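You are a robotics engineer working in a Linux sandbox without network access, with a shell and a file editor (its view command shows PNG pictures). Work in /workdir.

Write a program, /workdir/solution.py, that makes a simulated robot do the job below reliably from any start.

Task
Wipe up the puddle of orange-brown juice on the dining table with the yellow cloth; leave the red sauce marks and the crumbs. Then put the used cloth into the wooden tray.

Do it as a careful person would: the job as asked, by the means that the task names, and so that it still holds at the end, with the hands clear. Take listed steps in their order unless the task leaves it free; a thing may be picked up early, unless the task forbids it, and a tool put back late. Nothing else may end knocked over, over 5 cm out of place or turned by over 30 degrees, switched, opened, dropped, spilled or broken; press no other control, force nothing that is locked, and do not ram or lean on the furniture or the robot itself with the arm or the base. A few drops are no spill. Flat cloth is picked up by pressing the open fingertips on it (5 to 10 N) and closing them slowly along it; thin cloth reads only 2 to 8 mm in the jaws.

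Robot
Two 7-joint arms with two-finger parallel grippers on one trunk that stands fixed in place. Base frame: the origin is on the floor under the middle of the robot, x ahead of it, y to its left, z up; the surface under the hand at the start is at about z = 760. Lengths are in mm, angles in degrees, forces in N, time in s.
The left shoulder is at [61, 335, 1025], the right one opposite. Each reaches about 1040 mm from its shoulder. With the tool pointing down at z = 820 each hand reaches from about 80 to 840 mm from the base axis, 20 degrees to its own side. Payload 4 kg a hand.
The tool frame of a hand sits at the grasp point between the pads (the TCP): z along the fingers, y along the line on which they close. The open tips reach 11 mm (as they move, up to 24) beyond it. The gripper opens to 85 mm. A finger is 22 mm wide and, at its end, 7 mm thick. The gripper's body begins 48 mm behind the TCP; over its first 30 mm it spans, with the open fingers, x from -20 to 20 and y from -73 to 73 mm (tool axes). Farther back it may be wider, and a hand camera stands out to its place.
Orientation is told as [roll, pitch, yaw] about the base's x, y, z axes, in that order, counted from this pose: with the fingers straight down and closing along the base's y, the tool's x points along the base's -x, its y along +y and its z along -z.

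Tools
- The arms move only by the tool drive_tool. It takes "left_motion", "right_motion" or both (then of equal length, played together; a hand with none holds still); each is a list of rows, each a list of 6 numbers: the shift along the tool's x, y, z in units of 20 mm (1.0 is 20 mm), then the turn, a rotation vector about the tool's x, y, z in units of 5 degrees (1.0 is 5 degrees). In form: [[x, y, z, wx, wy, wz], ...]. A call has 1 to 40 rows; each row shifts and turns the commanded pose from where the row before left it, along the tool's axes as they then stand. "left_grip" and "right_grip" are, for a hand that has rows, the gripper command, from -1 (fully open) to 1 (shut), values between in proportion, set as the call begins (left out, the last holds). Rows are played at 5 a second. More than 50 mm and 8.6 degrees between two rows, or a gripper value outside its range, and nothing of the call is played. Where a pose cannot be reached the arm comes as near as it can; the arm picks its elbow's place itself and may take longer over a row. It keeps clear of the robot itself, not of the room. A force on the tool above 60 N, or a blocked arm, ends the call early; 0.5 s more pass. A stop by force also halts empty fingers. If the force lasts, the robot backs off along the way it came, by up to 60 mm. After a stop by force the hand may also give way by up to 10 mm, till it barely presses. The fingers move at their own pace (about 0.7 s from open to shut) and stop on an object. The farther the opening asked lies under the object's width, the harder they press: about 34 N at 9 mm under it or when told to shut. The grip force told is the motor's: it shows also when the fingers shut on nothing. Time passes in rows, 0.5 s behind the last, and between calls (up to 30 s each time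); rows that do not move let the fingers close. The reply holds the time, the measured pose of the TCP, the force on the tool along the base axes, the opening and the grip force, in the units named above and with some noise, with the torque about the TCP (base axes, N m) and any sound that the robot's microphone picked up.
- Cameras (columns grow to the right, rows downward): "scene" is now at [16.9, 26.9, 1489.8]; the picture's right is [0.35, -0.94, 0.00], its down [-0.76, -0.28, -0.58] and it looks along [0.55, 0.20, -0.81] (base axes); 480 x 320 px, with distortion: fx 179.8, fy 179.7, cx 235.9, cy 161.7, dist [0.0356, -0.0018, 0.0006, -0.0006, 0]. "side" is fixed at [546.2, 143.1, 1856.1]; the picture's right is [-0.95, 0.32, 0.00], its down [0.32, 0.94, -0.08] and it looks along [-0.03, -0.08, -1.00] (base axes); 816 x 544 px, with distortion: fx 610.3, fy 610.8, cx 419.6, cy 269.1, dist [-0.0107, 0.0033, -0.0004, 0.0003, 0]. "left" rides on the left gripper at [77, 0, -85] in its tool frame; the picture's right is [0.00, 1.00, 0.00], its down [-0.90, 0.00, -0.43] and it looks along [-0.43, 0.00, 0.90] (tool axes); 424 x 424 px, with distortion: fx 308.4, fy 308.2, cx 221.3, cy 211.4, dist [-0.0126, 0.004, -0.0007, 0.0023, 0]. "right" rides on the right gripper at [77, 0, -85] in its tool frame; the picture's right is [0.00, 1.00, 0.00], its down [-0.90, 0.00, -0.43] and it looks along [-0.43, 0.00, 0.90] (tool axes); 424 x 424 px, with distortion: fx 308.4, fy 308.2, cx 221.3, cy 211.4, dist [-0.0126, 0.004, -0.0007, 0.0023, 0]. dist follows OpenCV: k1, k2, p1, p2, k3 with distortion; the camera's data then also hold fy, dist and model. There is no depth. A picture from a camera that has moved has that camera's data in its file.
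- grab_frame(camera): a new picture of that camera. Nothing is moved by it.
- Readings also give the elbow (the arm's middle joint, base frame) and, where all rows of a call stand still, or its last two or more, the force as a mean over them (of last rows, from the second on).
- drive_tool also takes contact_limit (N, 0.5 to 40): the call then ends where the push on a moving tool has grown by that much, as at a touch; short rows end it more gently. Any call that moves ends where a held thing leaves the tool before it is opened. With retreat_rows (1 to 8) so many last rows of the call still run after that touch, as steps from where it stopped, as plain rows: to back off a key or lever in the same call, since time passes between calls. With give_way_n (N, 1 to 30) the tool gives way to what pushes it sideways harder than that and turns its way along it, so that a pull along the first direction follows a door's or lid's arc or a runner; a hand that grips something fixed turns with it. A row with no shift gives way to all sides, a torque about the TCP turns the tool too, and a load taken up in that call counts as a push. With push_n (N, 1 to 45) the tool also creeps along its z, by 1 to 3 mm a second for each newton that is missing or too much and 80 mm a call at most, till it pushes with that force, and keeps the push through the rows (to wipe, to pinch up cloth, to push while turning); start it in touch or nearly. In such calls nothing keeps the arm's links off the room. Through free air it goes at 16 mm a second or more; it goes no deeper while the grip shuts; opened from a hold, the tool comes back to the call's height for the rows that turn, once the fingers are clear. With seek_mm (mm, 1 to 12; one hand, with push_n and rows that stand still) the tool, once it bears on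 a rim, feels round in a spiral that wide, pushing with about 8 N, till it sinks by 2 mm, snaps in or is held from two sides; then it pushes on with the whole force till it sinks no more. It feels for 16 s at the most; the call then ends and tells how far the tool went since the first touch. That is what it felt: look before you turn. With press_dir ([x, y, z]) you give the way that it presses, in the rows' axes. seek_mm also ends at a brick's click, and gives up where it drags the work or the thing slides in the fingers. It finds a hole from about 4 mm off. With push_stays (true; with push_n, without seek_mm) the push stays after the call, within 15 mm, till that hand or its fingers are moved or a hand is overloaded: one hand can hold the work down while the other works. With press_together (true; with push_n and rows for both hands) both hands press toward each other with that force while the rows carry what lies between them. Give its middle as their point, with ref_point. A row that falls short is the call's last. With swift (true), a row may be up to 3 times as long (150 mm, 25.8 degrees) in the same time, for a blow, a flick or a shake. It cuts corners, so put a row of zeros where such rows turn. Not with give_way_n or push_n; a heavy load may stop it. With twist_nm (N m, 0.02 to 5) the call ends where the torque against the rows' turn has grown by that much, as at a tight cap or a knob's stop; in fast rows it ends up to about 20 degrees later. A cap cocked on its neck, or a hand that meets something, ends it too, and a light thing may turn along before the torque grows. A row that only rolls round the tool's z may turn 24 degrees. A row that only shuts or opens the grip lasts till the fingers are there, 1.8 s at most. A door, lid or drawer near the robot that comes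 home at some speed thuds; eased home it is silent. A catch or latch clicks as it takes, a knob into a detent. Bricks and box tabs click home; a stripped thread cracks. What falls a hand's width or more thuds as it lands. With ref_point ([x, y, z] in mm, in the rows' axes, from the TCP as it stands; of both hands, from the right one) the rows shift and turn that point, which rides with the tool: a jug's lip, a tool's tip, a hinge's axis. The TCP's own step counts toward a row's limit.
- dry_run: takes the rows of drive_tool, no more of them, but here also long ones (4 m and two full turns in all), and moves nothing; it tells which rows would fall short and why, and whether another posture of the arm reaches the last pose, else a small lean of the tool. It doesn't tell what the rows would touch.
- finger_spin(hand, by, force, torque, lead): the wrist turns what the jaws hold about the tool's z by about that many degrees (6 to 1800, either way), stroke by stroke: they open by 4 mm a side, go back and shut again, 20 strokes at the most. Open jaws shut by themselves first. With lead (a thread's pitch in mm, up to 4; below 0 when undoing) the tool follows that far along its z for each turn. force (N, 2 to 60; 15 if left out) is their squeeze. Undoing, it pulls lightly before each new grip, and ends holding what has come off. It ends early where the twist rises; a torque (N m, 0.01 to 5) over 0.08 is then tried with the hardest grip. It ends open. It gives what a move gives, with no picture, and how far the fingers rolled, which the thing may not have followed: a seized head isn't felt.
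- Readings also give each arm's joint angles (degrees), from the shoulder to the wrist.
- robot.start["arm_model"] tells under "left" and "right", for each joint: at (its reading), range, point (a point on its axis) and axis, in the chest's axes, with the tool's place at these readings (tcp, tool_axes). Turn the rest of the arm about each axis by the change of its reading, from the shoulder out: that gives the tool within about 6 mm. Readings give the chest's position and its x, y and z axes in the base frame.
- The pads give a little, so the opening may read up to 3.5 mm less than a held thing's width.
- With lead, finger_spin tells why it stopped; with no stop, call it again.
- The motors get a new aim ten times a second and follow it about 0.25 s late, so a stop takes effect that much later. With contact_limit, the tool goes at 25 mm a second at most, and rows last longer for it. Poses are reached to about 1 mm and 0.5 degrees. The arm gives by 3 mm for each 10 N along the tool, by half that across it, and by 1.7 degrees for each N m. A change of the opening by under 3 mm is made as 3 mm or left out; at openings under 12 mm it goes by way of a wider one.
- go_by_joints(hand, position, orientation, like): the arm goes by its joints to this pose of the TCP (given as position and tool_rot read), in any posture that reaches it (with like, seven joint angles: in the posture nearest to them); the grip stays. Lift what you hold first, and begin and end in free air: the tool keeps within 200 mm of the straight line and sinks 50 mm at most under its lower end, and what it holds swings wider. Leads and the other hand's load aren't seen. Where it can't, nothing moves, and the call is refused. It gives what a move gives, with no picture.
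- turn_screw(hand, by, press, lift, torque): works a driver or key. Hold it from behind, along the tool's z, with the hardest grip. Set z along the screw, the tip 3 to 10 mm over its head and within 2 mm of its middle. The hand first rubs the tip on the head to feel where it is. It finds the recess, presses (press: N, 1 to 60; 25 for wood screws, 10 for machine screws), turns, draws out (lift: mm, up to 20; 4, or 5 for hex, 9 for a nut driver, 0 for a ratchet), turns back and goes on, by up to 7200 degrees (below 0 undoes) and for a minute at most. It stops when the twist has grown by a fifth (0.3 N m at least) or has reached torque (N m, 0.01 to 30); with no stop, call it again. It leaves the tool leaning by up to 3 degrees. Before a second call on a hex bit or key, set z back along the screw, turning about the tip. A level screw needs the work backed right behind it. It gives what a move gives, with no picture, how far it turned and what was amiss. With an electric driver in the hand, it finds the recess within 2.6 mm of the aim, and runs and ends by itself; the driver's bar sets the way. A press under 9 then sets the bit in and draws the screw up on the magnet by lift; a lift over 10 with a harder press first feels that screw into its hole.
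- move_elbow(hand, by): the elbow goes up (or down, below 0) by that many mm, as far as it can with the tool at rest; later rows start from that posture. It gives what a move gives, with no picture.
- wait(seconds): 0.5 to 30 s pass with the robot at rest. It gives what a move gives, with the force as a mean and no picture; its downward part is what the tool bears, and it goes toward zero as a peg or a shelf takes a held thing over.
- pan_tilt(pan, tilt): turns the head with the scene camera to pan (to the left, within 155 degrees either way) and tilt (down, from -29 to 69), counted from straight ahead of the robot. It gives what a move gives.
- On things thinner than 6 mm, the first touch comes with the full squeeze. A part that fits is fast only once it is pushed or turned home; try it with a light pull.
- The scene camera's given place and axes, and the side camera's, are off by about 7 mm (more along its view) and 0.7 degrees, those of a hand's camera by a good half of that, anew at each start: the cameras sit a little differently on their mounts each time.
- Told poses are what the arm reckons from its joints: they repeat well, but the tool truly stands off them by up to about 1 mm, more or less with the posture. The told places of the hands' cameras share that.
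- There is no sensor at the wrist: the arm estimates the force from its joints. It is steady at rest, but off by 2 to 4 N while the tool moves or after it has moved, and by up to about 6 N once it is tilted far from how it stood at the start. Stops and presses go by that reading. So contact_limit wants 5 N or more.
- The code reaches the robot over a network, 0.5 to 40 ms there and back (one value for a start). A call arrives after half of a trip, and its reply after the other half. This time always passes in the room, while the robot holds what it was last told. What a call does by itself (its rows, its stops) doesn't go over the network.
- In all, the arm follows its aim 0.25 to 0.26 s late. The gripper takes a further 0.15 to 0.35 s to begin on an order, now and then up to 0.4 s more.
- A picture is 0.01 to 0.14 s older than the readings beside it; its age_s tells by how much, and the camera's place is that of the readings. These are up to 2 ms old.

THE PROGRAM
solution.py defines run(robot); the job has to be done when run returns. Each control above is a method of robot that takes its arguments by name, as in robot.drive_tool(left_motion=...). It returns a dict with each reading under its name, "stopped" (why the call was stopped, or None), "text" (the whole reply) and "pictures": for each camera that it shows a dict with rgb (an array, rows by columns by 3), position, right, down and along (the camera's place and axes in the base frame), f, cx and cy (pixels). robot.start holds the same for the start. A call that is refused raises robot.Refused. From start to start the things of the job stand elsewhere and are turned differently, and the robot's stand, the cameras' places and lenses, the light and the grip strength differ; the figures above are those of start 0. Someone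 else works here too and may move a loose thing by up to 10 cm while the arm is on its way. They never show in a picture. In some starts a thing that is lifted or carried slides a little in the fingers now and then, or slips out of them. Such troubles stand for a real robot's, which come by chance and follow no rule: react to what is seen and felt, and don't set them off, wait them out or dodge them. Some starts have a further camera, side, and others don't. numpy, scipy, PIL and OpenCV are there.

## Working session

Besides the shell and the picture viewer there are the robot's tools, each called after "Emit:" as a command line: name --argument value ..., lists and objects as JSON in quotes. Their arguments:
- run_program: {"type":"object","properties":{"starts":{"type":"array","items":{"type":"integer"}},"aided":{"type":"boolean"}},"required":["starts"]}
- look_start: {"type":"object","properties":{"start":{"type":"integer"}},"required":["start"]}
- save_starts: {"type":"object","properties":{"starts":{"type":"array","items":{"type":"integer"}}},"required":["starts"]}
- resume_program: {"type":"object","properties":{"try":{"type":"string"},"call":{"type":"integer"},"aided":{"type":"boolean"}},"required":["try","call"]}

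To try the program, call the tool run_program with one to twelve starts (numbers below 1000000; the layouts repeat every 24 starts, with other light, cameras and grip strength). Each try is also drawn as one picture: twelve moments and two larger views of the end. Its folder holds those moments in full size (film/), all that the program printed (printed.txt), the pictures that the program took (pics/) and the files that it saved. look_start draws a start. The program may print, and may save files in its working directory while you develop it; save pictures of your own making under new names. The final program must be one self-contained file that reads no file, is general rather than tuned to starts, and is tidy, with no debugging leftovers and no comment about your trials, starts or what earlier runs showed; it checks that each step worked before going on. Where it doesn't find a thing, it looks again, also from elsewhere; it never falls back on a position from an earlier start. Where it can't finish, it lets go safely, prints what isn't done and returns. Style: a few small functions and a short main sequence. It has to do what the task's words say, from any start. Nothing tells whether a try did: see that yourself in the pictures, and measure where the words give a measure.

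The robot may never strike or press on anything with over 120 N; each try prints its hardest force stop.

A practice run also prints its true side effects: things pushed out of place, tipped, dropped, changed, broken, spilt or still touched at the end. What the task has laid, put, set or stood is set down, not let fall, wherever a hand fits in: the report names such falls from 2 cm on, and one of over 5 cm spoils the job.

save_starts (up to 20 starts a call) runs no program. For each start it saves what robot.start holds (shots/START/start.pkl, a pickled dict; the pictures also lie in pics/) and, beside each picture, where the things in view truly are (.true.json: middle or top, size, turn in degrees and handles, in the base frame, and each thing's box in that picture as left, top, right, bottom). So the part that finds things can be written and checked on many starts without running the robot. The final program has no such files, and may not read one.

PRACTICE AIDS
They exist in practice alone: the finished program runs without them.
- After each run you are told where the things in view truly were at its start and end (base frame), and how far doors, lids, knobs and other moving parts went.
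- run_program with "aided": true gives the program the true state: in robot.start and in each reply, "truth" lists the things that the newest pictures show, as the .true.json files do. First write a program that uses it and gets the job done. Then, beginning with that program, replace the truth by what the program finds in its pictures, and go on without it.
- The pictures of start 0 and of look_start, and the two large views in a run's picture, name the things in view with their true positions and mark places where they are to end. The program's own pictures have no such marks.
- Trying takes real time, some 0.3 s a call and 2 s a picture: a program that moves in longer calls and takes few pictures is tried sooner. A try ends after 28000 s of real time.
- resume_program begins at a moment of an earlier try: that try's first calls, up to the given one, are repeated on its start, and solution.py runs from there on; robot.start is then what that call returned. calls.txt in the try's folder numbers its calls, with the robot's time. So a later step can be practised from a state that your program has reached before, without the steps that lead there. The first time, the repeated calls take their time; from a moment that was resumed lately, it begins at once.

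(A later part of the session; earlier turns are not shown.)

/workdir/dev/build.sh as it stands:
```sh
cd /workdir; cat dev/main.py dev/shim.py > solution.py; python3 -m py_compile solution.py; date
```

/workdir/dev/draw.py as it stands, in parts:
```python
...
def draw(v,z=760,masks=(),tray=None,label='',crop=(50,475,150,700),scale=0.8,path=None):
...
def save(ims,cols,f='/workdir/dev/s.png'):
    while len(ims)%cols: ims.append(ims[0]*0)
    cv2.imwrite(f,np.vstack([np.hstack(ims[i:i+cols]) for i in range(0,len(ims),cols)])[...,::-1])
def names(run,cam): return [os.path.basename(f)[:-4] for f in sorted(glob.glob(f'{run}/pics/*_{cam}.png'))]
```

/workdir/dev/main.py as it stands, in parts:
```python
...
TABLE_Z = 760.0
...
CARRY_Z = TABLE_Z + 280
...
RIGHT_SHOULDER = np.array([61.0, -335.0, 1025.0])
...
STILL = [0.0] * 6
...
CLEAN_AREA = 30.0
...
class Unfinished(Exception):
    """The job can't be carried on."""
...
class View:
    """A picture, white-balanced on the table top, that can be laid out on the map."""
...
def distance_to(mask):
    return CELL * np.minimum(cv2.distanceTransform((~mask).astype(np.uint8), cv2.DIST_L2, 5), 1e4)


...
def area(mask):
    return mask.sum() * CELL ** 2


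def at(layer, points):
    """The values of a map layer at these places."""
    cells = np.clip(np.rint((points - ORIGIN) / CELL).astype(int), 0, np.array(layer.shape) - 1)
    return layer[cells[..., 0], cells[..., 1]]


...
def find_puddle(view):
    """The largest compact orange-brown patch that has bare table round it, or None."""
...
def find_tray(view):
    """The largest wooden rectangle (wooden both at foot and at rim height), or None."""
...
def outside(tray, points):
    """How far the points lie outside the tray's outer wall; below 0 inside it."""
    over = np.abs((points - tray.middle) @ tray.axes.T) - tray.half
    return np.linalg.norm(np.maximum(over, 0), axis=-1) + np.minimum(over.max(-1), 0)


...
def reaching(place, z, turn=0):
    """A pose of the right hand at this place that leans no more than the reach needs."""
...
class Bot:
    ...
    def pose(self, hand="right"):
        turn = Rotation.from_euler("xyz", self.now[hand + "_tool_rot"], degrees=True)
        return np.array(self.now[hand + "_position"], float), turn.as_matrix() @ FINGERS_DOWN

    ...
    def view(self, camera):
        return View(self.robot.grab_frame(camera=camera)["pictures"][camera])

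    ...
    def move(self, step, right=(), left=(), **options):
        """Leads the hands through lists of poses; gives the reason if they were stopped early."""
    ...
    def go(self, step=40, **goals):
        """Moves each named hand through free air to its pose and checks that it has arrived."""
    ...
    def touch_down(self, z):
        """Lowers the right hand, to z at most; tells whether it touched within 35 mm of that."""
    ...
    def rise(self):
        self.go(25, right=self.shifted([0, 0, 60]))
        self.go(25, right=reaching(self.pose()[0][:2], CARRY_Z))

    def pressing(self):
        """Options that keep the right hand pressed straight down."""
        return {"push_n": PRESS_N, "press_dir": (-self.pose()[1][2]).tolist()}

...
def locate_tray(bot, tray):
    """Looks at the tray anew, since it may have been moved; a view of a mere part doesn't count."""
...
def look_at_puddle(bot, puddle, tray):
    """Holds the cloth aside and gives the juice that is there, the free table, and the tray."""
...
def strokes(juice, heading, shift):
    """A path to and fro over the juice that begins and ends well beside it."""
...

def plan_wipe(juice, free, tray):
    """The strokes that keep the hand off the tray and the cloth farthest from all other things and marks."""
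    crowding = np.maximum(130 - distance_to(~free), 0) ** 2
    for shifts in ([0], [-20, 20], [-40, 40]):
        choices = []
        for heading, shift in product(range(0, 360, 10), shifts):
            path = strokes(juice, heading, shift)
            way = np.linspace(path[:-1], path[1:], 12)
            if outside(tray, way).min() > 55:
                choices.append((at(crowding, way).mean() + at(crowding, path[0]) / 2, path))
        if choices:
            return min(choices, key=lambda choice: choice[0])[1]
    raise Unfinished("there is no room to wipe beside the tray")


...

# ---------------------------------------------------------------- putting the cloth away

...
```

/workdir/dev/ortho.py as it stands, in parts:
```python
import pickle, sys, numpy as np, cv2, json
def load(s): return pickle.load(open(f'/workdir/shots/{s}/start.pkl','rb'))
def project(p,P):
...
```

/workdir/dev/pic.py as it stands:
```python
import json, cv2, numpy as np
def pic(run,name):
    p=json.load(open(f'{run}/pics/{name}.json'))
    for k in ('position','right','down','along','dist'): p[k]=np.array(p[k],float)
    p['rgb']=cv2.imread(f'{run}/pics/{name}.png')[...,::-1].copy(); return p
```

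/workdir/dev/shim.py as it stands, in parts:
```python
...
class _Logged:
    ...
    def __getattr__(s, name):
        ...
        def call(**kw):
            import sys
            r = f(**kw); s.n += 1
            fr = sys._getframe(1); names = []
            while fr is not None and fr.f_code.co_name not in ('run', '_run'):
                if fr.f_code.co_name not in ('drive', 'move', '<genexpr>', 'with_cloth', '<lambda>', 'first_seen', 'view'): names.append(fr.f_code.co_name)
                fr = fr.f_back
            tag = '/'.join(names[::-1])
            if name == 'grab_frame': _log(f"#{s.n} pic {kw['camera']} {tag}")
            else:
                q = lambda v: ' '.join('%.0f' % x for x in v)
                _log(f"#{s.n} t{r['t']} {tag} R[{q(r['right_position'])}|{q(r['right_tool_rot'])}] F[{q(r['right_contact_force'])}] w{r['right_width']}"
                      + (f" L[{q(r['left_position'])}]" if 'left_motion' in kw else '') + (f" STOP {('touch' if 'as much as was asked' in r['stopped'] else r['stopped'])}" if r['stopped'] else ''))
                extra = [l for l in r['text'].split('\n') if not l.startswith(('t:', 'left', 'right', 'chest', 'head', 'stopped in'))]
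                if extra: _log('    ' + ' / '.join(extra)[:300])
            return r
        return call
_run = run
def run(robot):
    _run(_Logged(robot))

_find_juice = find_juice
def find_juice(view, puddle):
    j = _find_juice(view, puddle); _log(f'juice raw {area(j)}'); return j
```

Emit:
run_program --starts '[82,88,77,79,80,81,85,86,87,89,91,92]'

```text
start 82: the program ran to its end; ended at 95 s after 49 calls; force stops 0; side effects: none; picture: runs/006_start82/film.png
truly, at the start (base frame, mm): wiping cloth middle [783.0, -153.0, 777.0], its own corners [[819.0, -42.0, 761.0], [861.0, -165.0, 761.0], [745.0, -254.0, 761.0], [643.0, -118.0, 761.0]], 30% lying open; wooden tray middle [610.0, 232.0, 791.0], turned 106.0 degrees; sponge middle [680.0, -325.0, 776.0]
truly, at the end (base frame, mm): wiping cloth middle [615.0, 259.0, 787.0], its own corners [[586.0, 270.0, 770.0], [700.0, 277.0, 772.0], [628.0, 261.0, 770.0], [578.0, 227.0, 770.0]], 19% lying open; wooden tray middle [610.0, 232.0, 791.0], turned 106.0 degrees; sponge middle [680.0, -325.0, 776.0]
truly, parts that move: tomato ketchup bottle flip lid turns from 0 (shut) to 150 (open) degrees: -0 at the start, -0 to -0 on the way, -0 at the end; spray trigger turns from 0 (shut) to 20 (open) degrees: -0 at the start, -0 to -0 on the way, -0 at the end
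The juice is wiped up.
The cloth lies in the tray.

start 88: the program ran to its end; ended at 98 s after 49 calls; force stops 0; side effects: none; picture: runs/006_start88/film.png
truly, at the start (base frame, mm): wiping cloth middle [783.0, -203.0, 777.0], its own corners [[819.0, -92.0, 761.0], [861.0, -215.0, 761.0], [745.0, -303.0, 761.0], [643.0, -168.0, 761.0]], 30% lying open; wooden tray middle [708.0, 100.0, 791.0], turned 9.0 degrees; sponge middle [680.0, -375.0, 776.0]
truly, at the end (base frame, mm): wiping cloth middle [722.0, 128.0, 788.0], its own corners [[696.0, 147.0, 770.0], [798.0, 182.0, 773.0], [771.0, 119.0, 770.0], [686.0, 105.0, 771.0]], 15% lying open; wooden tray middle [708.0, 100.0, 791.0], turned 9.0 degrees; sponge middle [680.0, -375.0, 776.0]
truly, parts that move: tomato ketchup bottle flip lid turns from 0 (shut) to 150 (open) degrees: -0 at the start, -0 to -0 on the way, -0 at the end; spray trigger turns from 0 (shut) to 20 (open) degrees: -0 at the start, -0 to -0 on the way, -0 at the end
The juice is wiped up.
The cloth lies in the tray.

start 77: the program ran to its end; ended at 99 s after 49 calls; force stops 0; side effects: none; picture: runs/006_start77/film.png
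truly, at the start (base frame, mm): wiping cloth middle [733.0, -253.0, 777.0], its own corners [[769.0, -142.0, 761.0], [811.0, -265.0, 761.0], [695.0, -354.0, 761.0], [593.0, -218.0, 761.0]], 30% lying open; wooden tray middle [600.0, 169.0, 791.0], turned 145.0 degrees; sponge middle [630.0, -425.0, 776.0]
truly, at the end (base frame, mm): wiping cloth middle [606.0, 183.0, 790.0], its own corners [[609.0, 162.0, 770.0], [646.0, 248.0, 772.0], [649.0, 172.0, 770.0], [558.0, 140.0, 777.0]], 12% lying open; wooden tray middle [600.0, 169.0, 791.0], turned 145.0 degrees; sponge middle [630.0, -425.0, 776.0]
truly, parts that move: tomato ketchup bottle flip lid turns from 0 (shut) to 150 (open) degrees: -0 at the start, -0 to -0 on the way, -0 at the end; spray trigger turns from 0 (shut) to 20 (open) degrees: -0 at the start, -0 to -0 on the way, -0 at the end
The juice is wiped up.
The cloth lies in the tray.

start 79: the program ran to its end; ended at 101 s after 49 calls; force stops 0; side effects: none; picture: runs/006_start79/film.png
truly, at the start (base frame, mm): wiping cloth middle [783.0, -203.0, 777.0], its own corners [[819.0, -92.0, 761.0], [861.0, -215.0, 761.0], [745.0, -304.0, 761.0], [643.0, -168.0, 761.0]], 30% lying open; wooden tray middle [707.0, 129.0, 791.0], turned -178.0 degrees; sponge middle [680.0, -375.0, 776.0]
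truly, at the end (base frame, mm): wiping cloth middle [723.0, 139.0, 789.0], its own corners [[722.0, 127.0, 770.0], [809.0, 142.0, 772.0], [741.0, 143.0, 770.0], [676.0, 132.0, 770.0]], 16% lying open; wooden tray middle [707.0, 129.0, 791.0], turned -178.0 degrees; sponge middle [680.0, -375.0, 776.0]
truly, parts that move: tomato ketchup bottle flip lid turns from 0 (shut) to 150 (open) degrees: -0 at the start, -0 to -0 on the way, -0 at the end; spray trigger turns from 0 (shut) to 20 (open) degrees: -0 at the start, -0 to -0 on the way, -0 at the end
The juice is wiped up.
The cloth lies in the tray.

start 80: the program ran to its end; ended at 99 s after 50 calls; force stops 0; side effects: none; picture: runs/006_start80/film.png
truly, at the start (base frame, mm): wiping cloth middle [733.0, -203.0, 777.0], its own corners [[769.0, -92.0, 761.0], [811.0, -215.0, 761.0], [695.0, -304.0, 761.0], [593.0, -168.0, 761.0]], 30% lying open; wooden tray middle [668.0, 230.0, 791.0], turned 135.0 degrees; sponge middle [630.0, -375.0, 776.0]
truly, at the end (base frame, mm): wiping cloth middle [659.0, 235.0, 789.0], its own corners [[650.0, 263.0, 770.0], [754.0, 254.0, 771.0], [708.0, 234.0, 770.0], [624.0, 217.0, 773.0]], 15% lying open; wooden tray middle [668.0, 230.0, 791.0], turned 135.0 degrees; sponge middle [630.0, -375.0, 776.0]
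truly, parts that move: tomato ketchup bottle flip lid turns from 0 (shut) to 150 (open) degrees: -0 at the start, -0 to -0 on the way, -0 at the end
The juice is wiped up.
The cloth lies in the tray.

start 81: the program ran to its end; ended at 98 s after 49 calls; force stops 0; side effects: none; picture: runs/006_start81/film.png
truly, at the start (base frame, mm): wiping cloth middle [733.0, -253.0, 777.0], its own corners [[769.0, -142.0, 761.0], [811.0, -265.0, 761.0], [695.0, -354.0, 761.0], [593.0, -218.0, 761.0]], 30% lying open; wooden tray middle [687.0, 160.0, 791.0], turned 79.0 degrees; sponge middle [630.0, -425.0, 776.0]
truly, at the end (base frame, mm): wiping cloth middle [688.0, 166.0, 789.0], its own corners [[661.0, 172.0, 771.0], [755.0, 222.0, 773.0], [717.0, 154.0, 770.0], [651.0, 150.0, 780.0]], 15% lying open; wooden tray middle [687.0, 160.0, 791.0], turned 79.0 degrees; sponge middle [630.0, -425.0, 776.0]
truly, parts that move: tomato ketchup bottle flip lid turns from 0 (shut) to 150 (open) degrees: -0 at the start, -0 to -0 on the way, -0 at the end; spray trigger turns from 0 (shut) to 20 (open) degrees: -0 at the start, -0 to -0 on the way, -0 at the end
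The juice is wiped up.
The cloth lies in the tray.

start 85: the program ran to its end; ended at 99 s after 49 calls; force stops 0; side effects: none; picture: runs/006_start85/film.png
truly, at the start (base frame, mm): wiping cloth middle [783.0, -203.0, 777.0], its own corners [[819.0, -92.0, 761.0], [861.0, -215.0, 761.0], [745.0, -303.0, 761.0], [643.0, -168.0, 761.0]], 30% lying open; wooden tray middle [710.0, 193.0, 791.0], turned -2.0 degrees
truly, at the end (base frame, mm): wiping cloth middle [729.0, 213.0, 788.0], its own corners [[706.0, 236.0, 770.0], [810.0, 215.0, 773.0], [769.0, 209.0, 770.0], [682.0, 190.0, 770.0]], 18% lying open; wooden tray middle [710.0, 193.0, 791.0], turned -2.0 degrees; sponge middle [680.0, -375.0, 776.0]
truly, parts that move: tomato ketchup bottle flip lid turns from 0 (shut) to 150 (open) degrees: -0 at the start, -0 to -0 on the way, -0 at the end
The juice is wiped up.
The cloth lies in the tray.

start 86: the program ran to its end; ended at 97 s after 49 calls; force stops 0; side effects: none; picture: runs/006_start86/film.png
truly, at the start (base frame, mm): wiping cloth middle [733.0, -203.0, 777.0], its own corners [[769.0, -92.0, 761.0], [811.0, -215.0, 761.0], [695.0, -304.0, 761.0], [593.0, -168.0, 761.0]], 30% lying open; wooden tray middle [594.0, 185.0, 791.0], turned -110.0 degrees; sponge middle [630.0, -375.0, 776.0]
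truly, at the end (base frame, mm): wiping cloth middle [594.0, 187.0, 789.0], its own corners [[572.0, 185.0, 770.0], [676.0, 225.0, 770.0], [604.0, 205.0, 770.0], [533.0, 152.0, 775.0]], 19% lying open; wooden tray middle [594.0, 185.0, 791.0], turned -110.0 degrees; sponge middle [630.0, -375.0, 776.0]
truly, parts that move: tomato ketchup bottle flip lid turns from 0 (shut) to 150 (open) degrees: -0 at the start, -0 to -0 on the way, -0 at the end; spray trigger turns from 0 (shut) to 20 (open) degrees: -0 at the start, -0 to -0 on the way, -0 at the end
The juice is wiped up.
The cloth lies in the tray.

start 87: the program ran to its end; ended at 95 s after 49 calls; force stops 0; side effects: none; picture: runs/006_start87/film.png
truly, at the start (base frame, mm): wiping cloth middle [733.0, -203.0, 777.0], its own corners [[769.0, -92.0, 761.0], [811.0, -215.0, 761.0], [695.0, -303.0, 761.0], [593.0, -168.0, 761.0]], 30% lying open; wooden tray middle [678.0, 229.0, 791.0], turned -165.0 degrees; sponge middle [630.0, -375.0, 776.0]
truly, at the end (base frame, mm): wiping cloth middle [693.0, 256.0, 788.0], its own corners [[633.0, 317.0, 770.0], [774.0, 304.0, 773.0], [734.0, 234.0, 770.0], [666.0, 242.0, 777.0]], 18% lying open; wooden tray middle [678.0, 229.0, 791.0], turned -165.0 degrees; sponge middle [630.0, -375.0, 776.0]
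truly, parts that move: tomato ketchup bottle flip lid turns from 0 (shut) to 150 (open) degrees: -0 at the start, -0 to -0 on the way, -0 at the end; spray trigger turns from 0 (shut) to 20 (open) degrees: -0 at the start, -0 to -0 on the way, -0 at the end
The juice is wiped up.
The cloth lies in the tray.

start 89: the program ran to its end; ended at 101 s after 49 calls; force stops 0; side effects: none; picture: runs/006_start89/film.png
truly, at the start (base frame, mm): wiping cloth middle [733.0, -253.0, 777.0], its own corners [[769.0, -142.0, 761.0], [811.0, -265.0, 761.0], [695.0, -354.0, 761.0], [593.0, -218.0, 761.0]], 30% lying open; wooden tray middle [602.0, 252.0, 791.0], turned -178.0 degrees; sponge middle [630.0, -425.0, 776.0]
truly, at the end (base frame, mm): wiping cloth middle [602.0, 278.0, 790.0], its own corners [[604.0, 259.0, 770.0], [639.0, 353.0, 772.0], [649.0, 271.0, 770.0], [576.0, 230.0, 771.0]], 13% lying open; wooden tray middle [602.0, 252.0, 791.0], turned -178.0 degrees; sponge middle [630.0, -425.0, 776.0]
truly, parts that move: tomato ketchup bottle flip lid turns from 0 (shut) to 150 (open) degrees: -0 at the start, -0 to -0 on the way, -0 at the end; spray trigger turns from 0 (shut) to 20 (open) degrees: -0 at the start, -0 to -0 on the way, -0 at the end
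The juice is wiped up.
The cloth lies in the tray.

start 91: the program ran to its end; ended at 92 s after 49 calls; force stops 0; side effects: none; picture: runs/006_start91/film.png
truly, at the start (base frame, mm): wiping cloth middle [783.0, -153.0, 777.0], its own corners [[819.0, -42.0, 761.0], [861.0, -165.0, 761.0], [745.0, -254.0, 761.0], [643.0, -118.0, 761.0]], 30% lying open; wooden tray middle [607.0, 197.0, 791.0], turned -180.0 degrees; sponge middle [680.0, -325.0, 776.0]
truly, at the end (base frame, mm): wiping cloth middle [613.0, 217.0, 789.0], its own corners [[598.0, 235.0, 770.0], [689.0, 264.0, 773.0], [643.0, 216.0, 770.0], [569.0, 183.0, 771.0]], 16% lying open; wooden tray middle [607.0, 197.0, 791.0], turned -180.0 degrees; sponge middle [680.0, -325.0, 776.0]
truly, parts that move: tomato ketchup bottle flip lid turns from 0 (shut) to 150 (open) degrees: -0 at the start, -0 to -0 on the way, -0 at the end; spray trigger turns from 0 (shut) to 20 (open) degrees: -0 at the start, -0 to -0 on the way, -0 at the end
The juice is wiped up.
The cloth lies in the tray.

start 92: the program ran to its end; ended at 99 s after 49 calls; force stops 0; side effects: none; picture: runs/006_start92/film.png
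truly, at the start (base frame, mm): wiping cloth middle [733.0, -203.0, 777.0], its own corners [[769.0, -92.0, 761.0], [811.0, -215.0, 761.0], [695.0, -304.0, 761.0], [593.0, -168.0, 761.0]], 30% lying open; wooden tray middle [574.0, 237.0, 791.0], turned -20.0 degrees; sponge middle [630.0, -375.0, 776.0]
truly, at the end (base frame, mm): wiping cloth middle [582.0, 252.0, 791.0], its own corners [[560.0, 259.0, 770.0], [659.0, 287.0, 772.0], [594.0, 261.0, 770.0], [539.0, 188.0, 770.0]], 16% lying open; wooden tray middle [574.0, 237.0, 791.0], turned -20.0 degrees; sponge middle [630.0, -375.0, 776.0]
truly, parts that move: tomato ketchup bottle flip lid turns from 0 (shut) to 150 (open) degrees: -0 at the start, -0 to -0 on the way, -0 at the end
The juice is wiped up.
The cloth lies in the tray.
```

```bash
cd /workdir && ls runs | tail -14 && cat runs/006_start88/log.txt && grep -h "juice raw" runs/006_*/log.txt | tr '\n' ' ' && grep -H STOP runs/006_*/log.txt | grep -v "STOP touch"
```

```text
005_start70
005_start71
006_start77
006_start79
006_start80
006_start81
006_start82
006_start85
006_start86
006_start87
006_start88
006_start89
006_start91
006_start92
#1 t2.6 take_posts/go R[464 -337 1110|0 -0 -80] F[1 -1 -0] w85.2 L[456 311 1103]
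#2 t5.2 take_posts/go R[461 -336 1146|-1 37 -147] F[-0 -1 0] w85.2 L[478 468 1148]
#3 t6.3 take_posts/turn_head R[461 -336 1146|-0 37 -147] F[-0 -2 0] w85.2
#4 pic right search
#5 pic left search
#6 pic right pick_up_cloth/hover_over_cloth/search
#7 pic left pick_up_cloth/hover_over_cloth/locate_tray/search
#8 t11.0 pick_up_cloth/hover_over_cloth/go R[766 -207 952|0 10 -170] F[-0 -1 0] w85.2
#9 pic right pick_up_cloth/hover_over_cloth/search
#10 pic left pick_up_cloth/hover_over_cloth/locate_tray/search
#11 t12.9 pick_up_cloth/go R[773 -203 860|0 8 -170] F[-0 0 1] w85.2
#12 pic right pick_up_cloth
#13 t17.8 pick_up_cloth/touch_down R[772 -203 773|0 8 -170] F[0 -1 1] w85.2 STOP touch
#14 t20.1 pick_up_cloth/grip R[774 -203 782|0 9 -170] F[2 -1 8] w56.4
#15 t22.2 pick_up_cloth/grip R[774 -203 785|0 9 -170] F[2 -1 7] w32.0
#16 t28.3 pick_up_cloth/grip R[774 -204 786|-0 8 -170] F[-0 -1 7] w6.0
#17 t29.6 pick_up_cloth/rise/go R[771 -204 840|-0 8 -170] F[-0 -1 0] w6.0
#18 t31.9 pick_up_cloth/rise/go R[772 -204 1040|0 18 -170] F[-1 -1 -1] w6.0
#19 t36.2 wipe_puddle/look_at_puddle/go R[726 -209 1040|-0 10 -169] F[-0 -1 -1] w6.0 L[417 -28 1096]
#20 pic left wipe_puddle/look_at_puddle
#21 pic scene wipe_puddle/look_at_puddle
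#22 t40.8 wipe_puddle/look_at_puddle/go R[726 -209 1040|-0 10 -169] F[1 -1 0] w6.0 L[478 467 1146]
#23 pic left wipe_puddle/look_at_puddle/locate_tray/search
juice raw 4952.0
#24 t42.9 wipe_puddle/wipe/go R[692 -167 1041|0 6 -165] F[0 -2 1] w6.0
#25 t45.0 wipe_puddle/wipe/go R[691 -168 830|-0 -0 -163] F[1 -0 1] w6.0
#26 t47.9 wipe_puddle/wipe/touch_down R[692 -168 787|-0 0 -163] F[1 -2 2] w6.0 STOP touch
#27 t52.0 wipe_puddle/wipe R[447 -140 786|0 0 -163] F[-1 -3 6] w6.0
#28 t56.5 wipe_puddle/wipe R[694 -194 786|-0 0 -162] F[-0 1 7] w6.0
#29 t60.7 wipe_puddle/wipe R[447 -171 786|0 -0 -163] F[-1 -3 9] w6.0
#30 t64.4 wipe_puddle/wipe R[692 -165 786|-0 -0 -162] F[-2 -1 8] w6.0
#31 t65.6 wipe_puddle/wipe/rise/go R[692 -166 841|0 -0 -162] F[0 -1 -1] w6.0
#32 t67.7 wipe_puddle/wipe/rise/go R[691 -166 1040|-0 8 -165] F[-0 0 -2] w6.0
#33 t71.9 wipe_remains/look_at_puddle/go R[725 -209 1040|-0 10 -169] F[0 -1 0] w6.0 L[416 -28 1095]
#34 pic left wipe_remains/look_at_puddle
#35 pic scene wipe_remains/look_at_puddle
#36 t76.3 wipe_remains/look_at_puddle/go R[725 -209 1040|-0 10 -169] F[-1 -2 -0] w6.0 L[478 468 1147]
#37 pic left wipe_remains/look_at_puddle/locate_tray/search
juice raw 152.0
#38 pic left put_away/locate_tray/search
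#39 t81.0 put_away/go R[717 109 1039|0 30 -146] F[1 -1 -1] w6.0
#40 pic left put_away/locate_tray/search
#41 t83.4 put_away/go R[718 108 870|-0 20 -146] F[-1 -1 0] w6.0
#42 t87.6 put_away/touch_down R[717 107 799|-0 21 -146] F[-1 -0 1] w4.8 STOP touch
#43 t88.3 put_away/let_go R[716 107 804|0 20 -146] F[0 -1 -0] w4.8
#44 t91.0 put_away/let_go/grip R[716 107 804|0 20 -146] F[0 -0 1] w85.2
#45 t92.7 put_away/let_go R[696 94 890|0 20 -146] F[1 0 1] w85.2
#46 t94.6 put_away/let_go R[696 94 1040|-0 26 -146] F[-0 -1 -0] w85.2
#47 pic left put_away/lies_in_tray
#48 pic left put_away/lies_in_tray/locate_tray/search
#49 t98.5 go R[461 -335 1146|0 37 -147] F[1 -2 0] w85.2
juice raw 4448.0 juice raw 0.0 juice raw 4668.0 juice raw 0.0 juice raw 4564.0 juice raw 0.0 juice raw 4540.0 juice raw 0.0 juice raw 4552.0 juice raw 0.0 juice raw 4736.0 juice raw 0.0 juice raw 4704.0 juice raw 0.0 juice raw 4644.0 juice raw 0.0 juice raw 4952.0 juice raw 152.0 juice raw 4652.0 juice raw 0.0 juice raw 4740.0 juice raw 0.0 juice raw 4612.0 juice raw 0.0 
```

View /workdir/runs/006_start88/film.png

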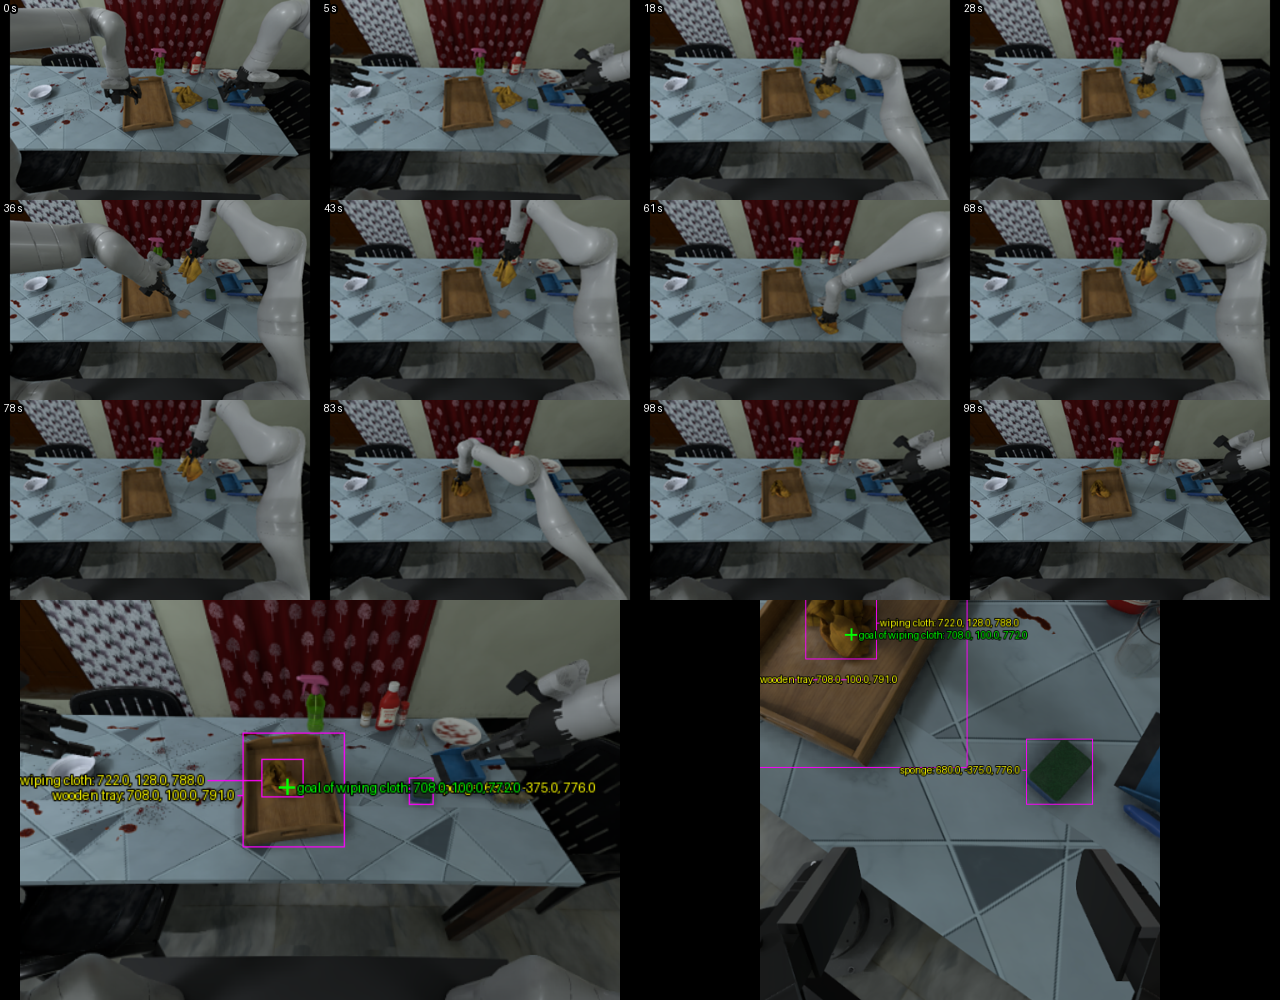

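```bash
cd /workdir && cat > dev/t6.py <<'E'
import sys,time; sys.path.insert(0,'/workdir/dev')
from draw import *
ims=[]
for run in sys.argv[1:]:
    s=int(run.split('start')[1]); puddle=M.find_puddle(M.View(pic(run,names(run,'right')[1]))); L=names(run,'left'); tray=M.find_tray(M.View(pic(run,L[1])))
    close=[n for n in L[1:] if pic(run,n)['position'][1]<300]
    i,j=np.argwhere(puddle).mean(0).astype(int)
    for k,n in enumerate(close):
        c=M.View(pic(run,n))
        ims.append(draw(c,760,[(M.find_juice(c,puddle),(255,0,255))],tray,str(s),crop=(i-70,i+70,j-70,j+70),scale=3))
save(ims,2)
E
python3 dev/t6.py runs/006_start88 runs/006_start82
```

```text
(no output)
```

View /workdir/dev/s.png

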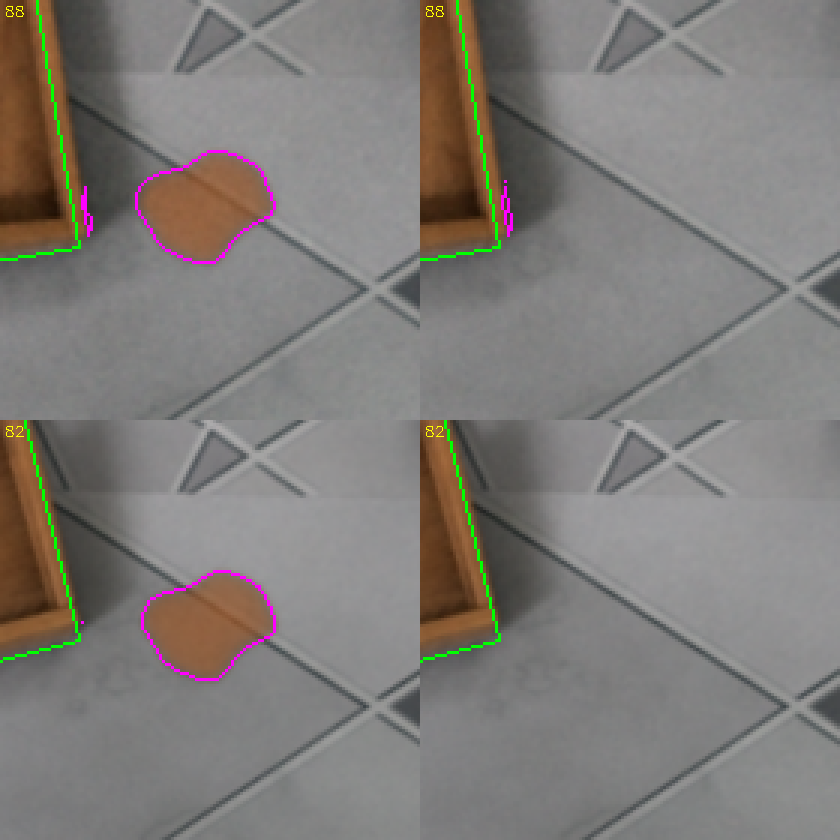

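```bash
cd /workdir && diff <(sed 's/^#[0-9]* //; s/ R\[.*//; s/^t[0-9.]* //' runs/006_start80/log.txt) <(sed 's/^#[0-9]* //; s/ R\[.*//; s/^t[0-9.]* //' runs/006_start81/log.txt); sed -n 6,14p runs/006_start80/log.txt; grep -n "wipe_puddle/wipe" runs/006_start80/log.txt; for r in runs/006_*; do echo $r $(grep -o " w[0-9.]*" $r/log.txt | uniq | tr -d '\n') '|' $(grep "pick_up_cloth/touch_down" $r/log.txt | grep -o "R\[[^|]*"); done; grep -h "^    " runs/006_*/log.txt | sort | uniq -c
```

```text
24c24
< juice raw 4564.0
---
> juice raw 4540.0
43d42
< pic scene put_away/locate_tray/search
#6 pic right pick_up_cloth/hover_over_cloth/search
#7 pic left pick_up_cloth/hover_over_cloth/locate_tray/search
#8 t11.5 pick_up_cloth/hover_over_cloth/go R[711 -210 949|0 1 -169] F[-0 -0 0] w85.2
#9 pic right pick_up_cloth/hover_over_cloth/search
#10 pic left pick_up_cloth/hover_over_cloth/locate_tray/search
#11 t13.5 pick_up_cloth/go R[723 -207 860|-0 0 -169] F[2 0 -0] w85.2
#12 pic right pick_up_cloth
#13 t18.1 pick_up_cloth/touch_down R[724 -207 774|0 0 -169] F[1 -0 2] w85.2 STOP touch
#14 t20.4 pick_up_cloth/grip R[725 -206 782|0 1 -169] F[1 0 8] w59.2
25:#24 t41.6 wipe_puddle/wipe/go R[429 -330 1040|0 0 -179] F[1 2 1] w4.4
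26:#25 t43.7 wipe_puddle/wipe/go R[429 -328 830|-0 -0 -153] F[0 0 0] w4.4
27:#26 t46.4 wipe_puddle/wipe/touch_down R[430 -328 787|-0 -0 -153] F[2 0 1] w4.4 STOP touch
28:#27 t50.7 wipe_puddle/wipe R[537 -92 787|0 0 -153] F[-3 2 8] w4.4
29:#28 t55.2 wipe_puddle/wipe R[412 -322 787|0 0 -153] F[3 -0 7] w4.4
30:#29 t59.5 wipe_puddle/wipe R[514 -84 787|-0 -0 -153] F[-3 1 8] w4.4
31:#30 t63.4 wipe_puddle/wipe R[433 -330 787|0 0 -153] F[3 3 7] w4.4
32:#31 t64.5 wipe_puddle/wipe/rise/go R[432 -331 845|0 -0 -153] F[-0 1 -0] w4.4
33:#32 t66.7 wipe_puddle/wipe/rise/go R[431 -331 1040|0 -0 -179] F[1 1 0] w4.4
runs/006_start77 w85.1 w59.6 w31.9 w4.8 w w4.8 w w4.8 w w4.8 w w4.8 w w4.8 w w4.8 w w4.8 w w4.8 w w4.8 w w4.8 w w4.8 w w4.8 w w4.8 w w4.8 w85.1 | R[715 -250 772
runs/006_start79 w85.1 w58.5 w31.4 w6.7 w4.8 w w4.8 w w4.8 w w4.8 w w4.8 w w4.8 w w4.8 w w4.8 w w4.8 w w4.8 w w4.8 w w4.8 w w4.8 w w4.8 w w4.8 w84.7 | R[769 -205 773
runs/006_start80 w85.2 w59.2 w30.8 w4.4 w w4.4 w w4.4 w w4.4 w w4.4 w w4.4 w w4.4 w w4.4 w w4.4 w w4.4 w w4.4 w w4.4 w w4.4 w w4.4 w w4.4 w85.2 | R[724 -207 774
runs/006_start81 w85.0 w58.4 w32.5 w6.6 w4.9 w w4.9 w w4.9 w w4.9 w w4.9 w w4.9 w w4.9 w w4.9 w w4.9 w w4.9 w w4.9 w w4.9 w w4.5 w w4.5 w w4.5 w85.0 | R[722 -254 773
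runs/006_start82 w85.1 w58.9 w33.9 w4.5 w w4.5 w w4.5 w w4.5 w w4.5 w w4.5 w w4.5 w w4.5 w w4.5 w w4.5 w w4.5 w w4.5 w w4.5 w w4.5 w w4.5 w85.1 | R[766 -153 774
runs/006_start85 w85.2 w60.8 w34.4 w5.2 w w5.2 w w5.2 w w5.2 w w5.2 w w5.2 w w5.2 w w5.2 w w5.2 w w5.2 w w5.2 w w5.2 w w5.2 w w5.2 w w5.2 w84.8 | R[766 -204 773
runs/006_start86 w85.2 w60.4 w33.6 w6.4 w6.0 w w6.0 w w6.0 w w6.0 w w6.0 w w6.0 w w6.0 w w6.0 w w6.0 w w6.0 w w6.0 w w6.0 w w6.0 w w6.0 w w6.0 w84.8 | R[716 -201 772
runs/006_start87 w85.2 w60.0 w32.8 w6.4 w6.0 w w6.0 w w6.0 w w6.0 w w6.0 w w6.0 w w6.0 w w6.0 w w6.0 w w6.0 w w6.0 w w6.0 w w6.0 w w6.0 w w6.0 w85.2 | R[729 -204 773
runs/006_start88 w85.2 w56.4 w32.0 w6.0 w w6.0 w w6.0 w w6.0 w w6.0 w w6.0 w w6.0 w w6.0 w w6.0 w w6.0 w w6.0 w w6.0 w w6.0 w w6.0 w w6.0 w4.8 w85.2 | R[772 -203 773
runs/006_start89 w85.1 w58.8 w32.8 w4.8 w w4.8 w w4.8 w w4.8 w w4.8 w w4.8 w w4.8 w w4.8 w w4.8 w w4.8 w w4.8 w w4.8 w w4.8 w w4.8 w w4.8 w4.5 w85.1 | R[721 -254 773
runs/006_start91 w85.1 w59.2 w30.8 w4.9 w w4.9 w w4.9 w w4.9 w w4.9 w w4.9 w w4.9 w w4.9 w w4.9 w w4.9 w w4.9 w w4.9 w w4.9 w w4.9 w w4.9 w85.1 | R[767 -156 774
runs/006_start92 w85.2 w58.9 w30.1 w4.7 w4.3 w w4.3 w w4.3 w w4.3 w w4.3 w w4.3 w w4.3 w w4.3 w w4.3 w w4.3 w w4.3 w w4.3 w w4.3 w w4.3 w w4.3 w84.9 | R[720 -204 772
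```

```bash
cd /workdir && python3 - <<'E'
p='dev/main.py'; s=open(p).read()
old=s[s.index('def plan_wipe'):s.index('# ---------------------------------------------------------------- putting the cloth away')]
new='''def along(path):
    return np.linspace(path[:-1], path[1:], 12)


def plan_wipe(juice, free, tray):
    """The strokes that keep the hand off the tray and the cloth farthest from all other things and marks."""
    crowding = np.maximum(130 - distance_to(~free), 0) ** 2
    for shifts in ([0], [-20, 20], [-40, 40]):
        paths = [strokes(juice, heading, shift) for heading, shift in product(range(0, 360, 10), shifts)]
        paths = [path for path in paths if outside(tray, along(path)).min() > 55]
        if paths:
            return min(paths, key=lambda path: at(crowding, along(path)).mean() + at(crowding, path[0]) / 2)
    raise Unfinished("there is no room to wipe beside the tray")


def wipe(bot, path, tray):
    """Sets the cloth down at the path's beginning, rubs it along and lifts it; tells whether it got through."""
    bot.go(30, right=reaching(path[0], CARRY_Z))
    if outside(locate_tray(bot, tray), along(path)).min() < 35:
        return False
    farthest = max(path, key=lambda place: np.linalg.norm(place - RIGHT_SHOULDER[:2]))
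    axes = reaching(farthest, TABLE_Z + 70)[1]
    bot.go(30, right=(np.append(path[0], TABLE_Z + 70), axes))
    through = bot.touch_down(TABLE_Z + 12)
    for i in range(1, len(path), 2):
        stroke = [(np.append(place, bot.pose()[0][2]), axes) for place in path[i:i + 2]]
        through = through and not bot.move(16, stroke, **bot.pressing())
    bot.rise()
    return through


def wipe_puddle(bot, puddle, tray):
    juice, free, tray = look_at_puddle(bot, puddle, tray)
    return wipe(bot, plan_wipe(juice | puddle, free, tray), tray)


def wipe_remains(bot, puddle, tray):
    """Tells whether the table is clean; if it isn't, wipes what is left."""
    juice, free, tray = look_at_puddle(bot, puddle, tray)
    clean = area(juice) <= CLEAN_AREA
    if not clean:
        wipe(bot, plan_wipe(juice, free, tray), tray)
    return clean


'''
s=s.replace(old,new); open(p,'w').write(s)
E
cat > dev/mkfault.py <<'E'
# builds a practice-only solution.py in which the program's own fingers are opened at a chosen moment, to rehearse recovery
import pickle, sys, json
plan=eval(open('/workdir/dev/faults.txt').read())
table={}
for s,f in plan.items():
    st=pickle.load(open(f'/workdir/shots/{s}/start.pkl','rb'))
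    table[int(st['pictures']['scene']['position'][0]*10), int(st['pictures']['scene']['position'][1]*10), int(st['pictures']['scene']['position'][2]*10)]=f
assert len(table)==len(plan)
shim=open('/workdir/dev/shim.py').read()
shim=shim.replace("            r = f(**kw); s.n += 1\n","            s.n += 1\n")
shim=shim.replace("            tag = '/'.join(names[::-1])\n","""            tag = '/'.join(names[::-1])
            r = None
            if not hasattr(s, 'faults'): pass
            for ft in s.faults:
                if name == 'drive_tool' and tag == ft[0]:
                    ft[1] -= 1
                    if ft[1] == 0:
                        k = max(1, int(len(kw['right_motion']) * ft[2]))
                        f(**{a: (b[:k] if a.endswith('motion') else b) for a, b in kw.items()})
                        f(right_motion=[STILL] * 5, right_grip=-1.0)
                        if ft[3]: f(right_motion=[[0, 0, -1.0, 0, 0, 0]] * ft[3])
                        r = dict(f(right_motion=[STILL] * 6, right_grip=1.0)); r['stopped'] = 'emulated: the held thing left the tool'
                        print('EMULATED DROP', ft, r['right_position'], r['right_width'])
            if r is None: r = f(**kw)
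""")
shim=shim.replace("s.n = 0\n","s.n = 0\n        p = r.start['pictures']['scene']['position']; s.faults = [list(x) for x in _FAULTS.get(tuple(int(v * 10) for v in p), [])]\n",1)
open('/workdir/solution.py','w').write(open('/workdir/dev/main.py').read()+f'\n_FAULTS = {table!r}\n'+shim)
E
cat > dev/faults.txt <<'E'
{21: [('pick_up_cloth/rise/go',2,0.6,0)],
 10: [('wipe_puddle/wipe/go',1,1.0,0)],
 16: [('wipe_puddle/wipe',1,0.6,4)],
 1: [('wipe_puddle/wipe/rise/go',2,0.8,0)],
 4: [('put_away/go',1,0.5,0)],
 7: [('put_away/go',1,0.35,0)],
 3: [('put_away/go',1,0.7,0)],
 11: [('put_away/go',1,1.0,0)]}
E
cp solution.py dev/solution_006.py; python3 dev/mkfault.py && python3 -m py_compile solution.py && tail -50 solution.py
```

```text
_FAULTS = {(282, 22, 14984): [('pick_up_cloth/rise/go', 2, 0.6, 0)], (143, 244, 14860): [('wipe_puddle/wipe/go', 1, 1.0, 0)], (234, 218, 14957): [('wipe_puddle/wipe', 1, 0.6, 4)], (314, -28, 15037): [('wipe_puddle/wipe/rise/go', 2, 0.8, 0)], (248, 36, 14940): [('put_away/go', 1, 0.5, 0)], (286, -208, 15032): [('put_away/go', 1, 0.35, 0)], (272, 28, 14970): [('put_away/go', 1, 0.7, 0)], (247, 236, 14982): [('put_away/go', 1, 1.0, 0)]}


# ---- development logging only
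def _log(x):
    with open('log.txt','a') as f: f.write(x+'\n')
class _Logged:
    def __init__(s, r):
        s._r = r; s.start = r.start; s.Refused = r.Refused; s.n = 0
        p = r.start['pictures']['scene']['position']; s.faults = [list(x) for x in _FAULTS.get(tuple(int(v * 10) for v in p), [])]
    def __getattr__(s, name):
        f = getattr(s._r, name)
        def call(**kw):
            import sys
            s.n += 1
            fr = sys._getframe(1); names = []
            while fr is not None and fr.f_code.co_name not in ('run', '_run'):
                if fr.f_code.co_name not in ('drive', 'move', '<genexpr>', 'with_cloth', '<lambda>', 'first_seen', 'view'): names.append(fr.f_code.co_name)
                fr = fr.f_back
            tag = '/'.join(names[::-1])
            r = None
            if not hasattr(s, 'faults'): pass
            for ft in s.faults:
                if name == 'drive_tool' and tag == ft[0]:
                    ft[1] -= 1
                    if ft[1] == 0:
                        k = max(1, int(len(kw['right_motion']) * ft[2]))
                        f(**{a: (b[:k] if a.endswith('motion') else b) for a, b in kw.items()})
                        f(right_motion=[STILL] * 5, right_grip=-1.0)
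                        if ft[3]: f(right_motion=[[0, 0, -1.0, 0, 0, 0]] * ft[3])
                        r = dict(f(right_motion=[STILL] * 6, right_grip=1.0)); r['stopped'] = 'emulated: the held thing left the tool'
                        print('EMULATED DROP', ft, r['right_position'], r['right_width'])
            if r is None: r = f(**kw)
            if name == 'grab_frame': _log(f"#{s.n} pic {kw['camera']} {tag}")
            else:
                q = lambda v: ' '.join('%.0f' % x for x in v)
                _log(f"#{s.n} t{r['t']} {tag} R[{q(r['right_position'])}|{q(r['right_tool_rot'])}] F[{q(r['right_contact_force'])}] w{r['right_width']}"
                      + (f" L[{q(r['left_position'])}]" if 'left_motion' in kw else '') + (f" STOP {('touch' if 'as much as was asked' in r['stopped'] else r['stopped'])}" if r['stopped'] else ''))
                extra = [l for l in r['text'].split('\n') if not l.startswith(('t:', 'left', 'right', 'chest', 'head', 'stopped in'))]
                if extra: _log('    ' + ' / '.join(extra)[:300])
            return r
        return call
_run = run
def run(robot):
    _run(_Logged(robot))

_find_juice = find_juice
def find_juice(view, puddle):
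    j = _find_juice(view, puddle); _log(f'juice raw {area(j)}'); return j
```

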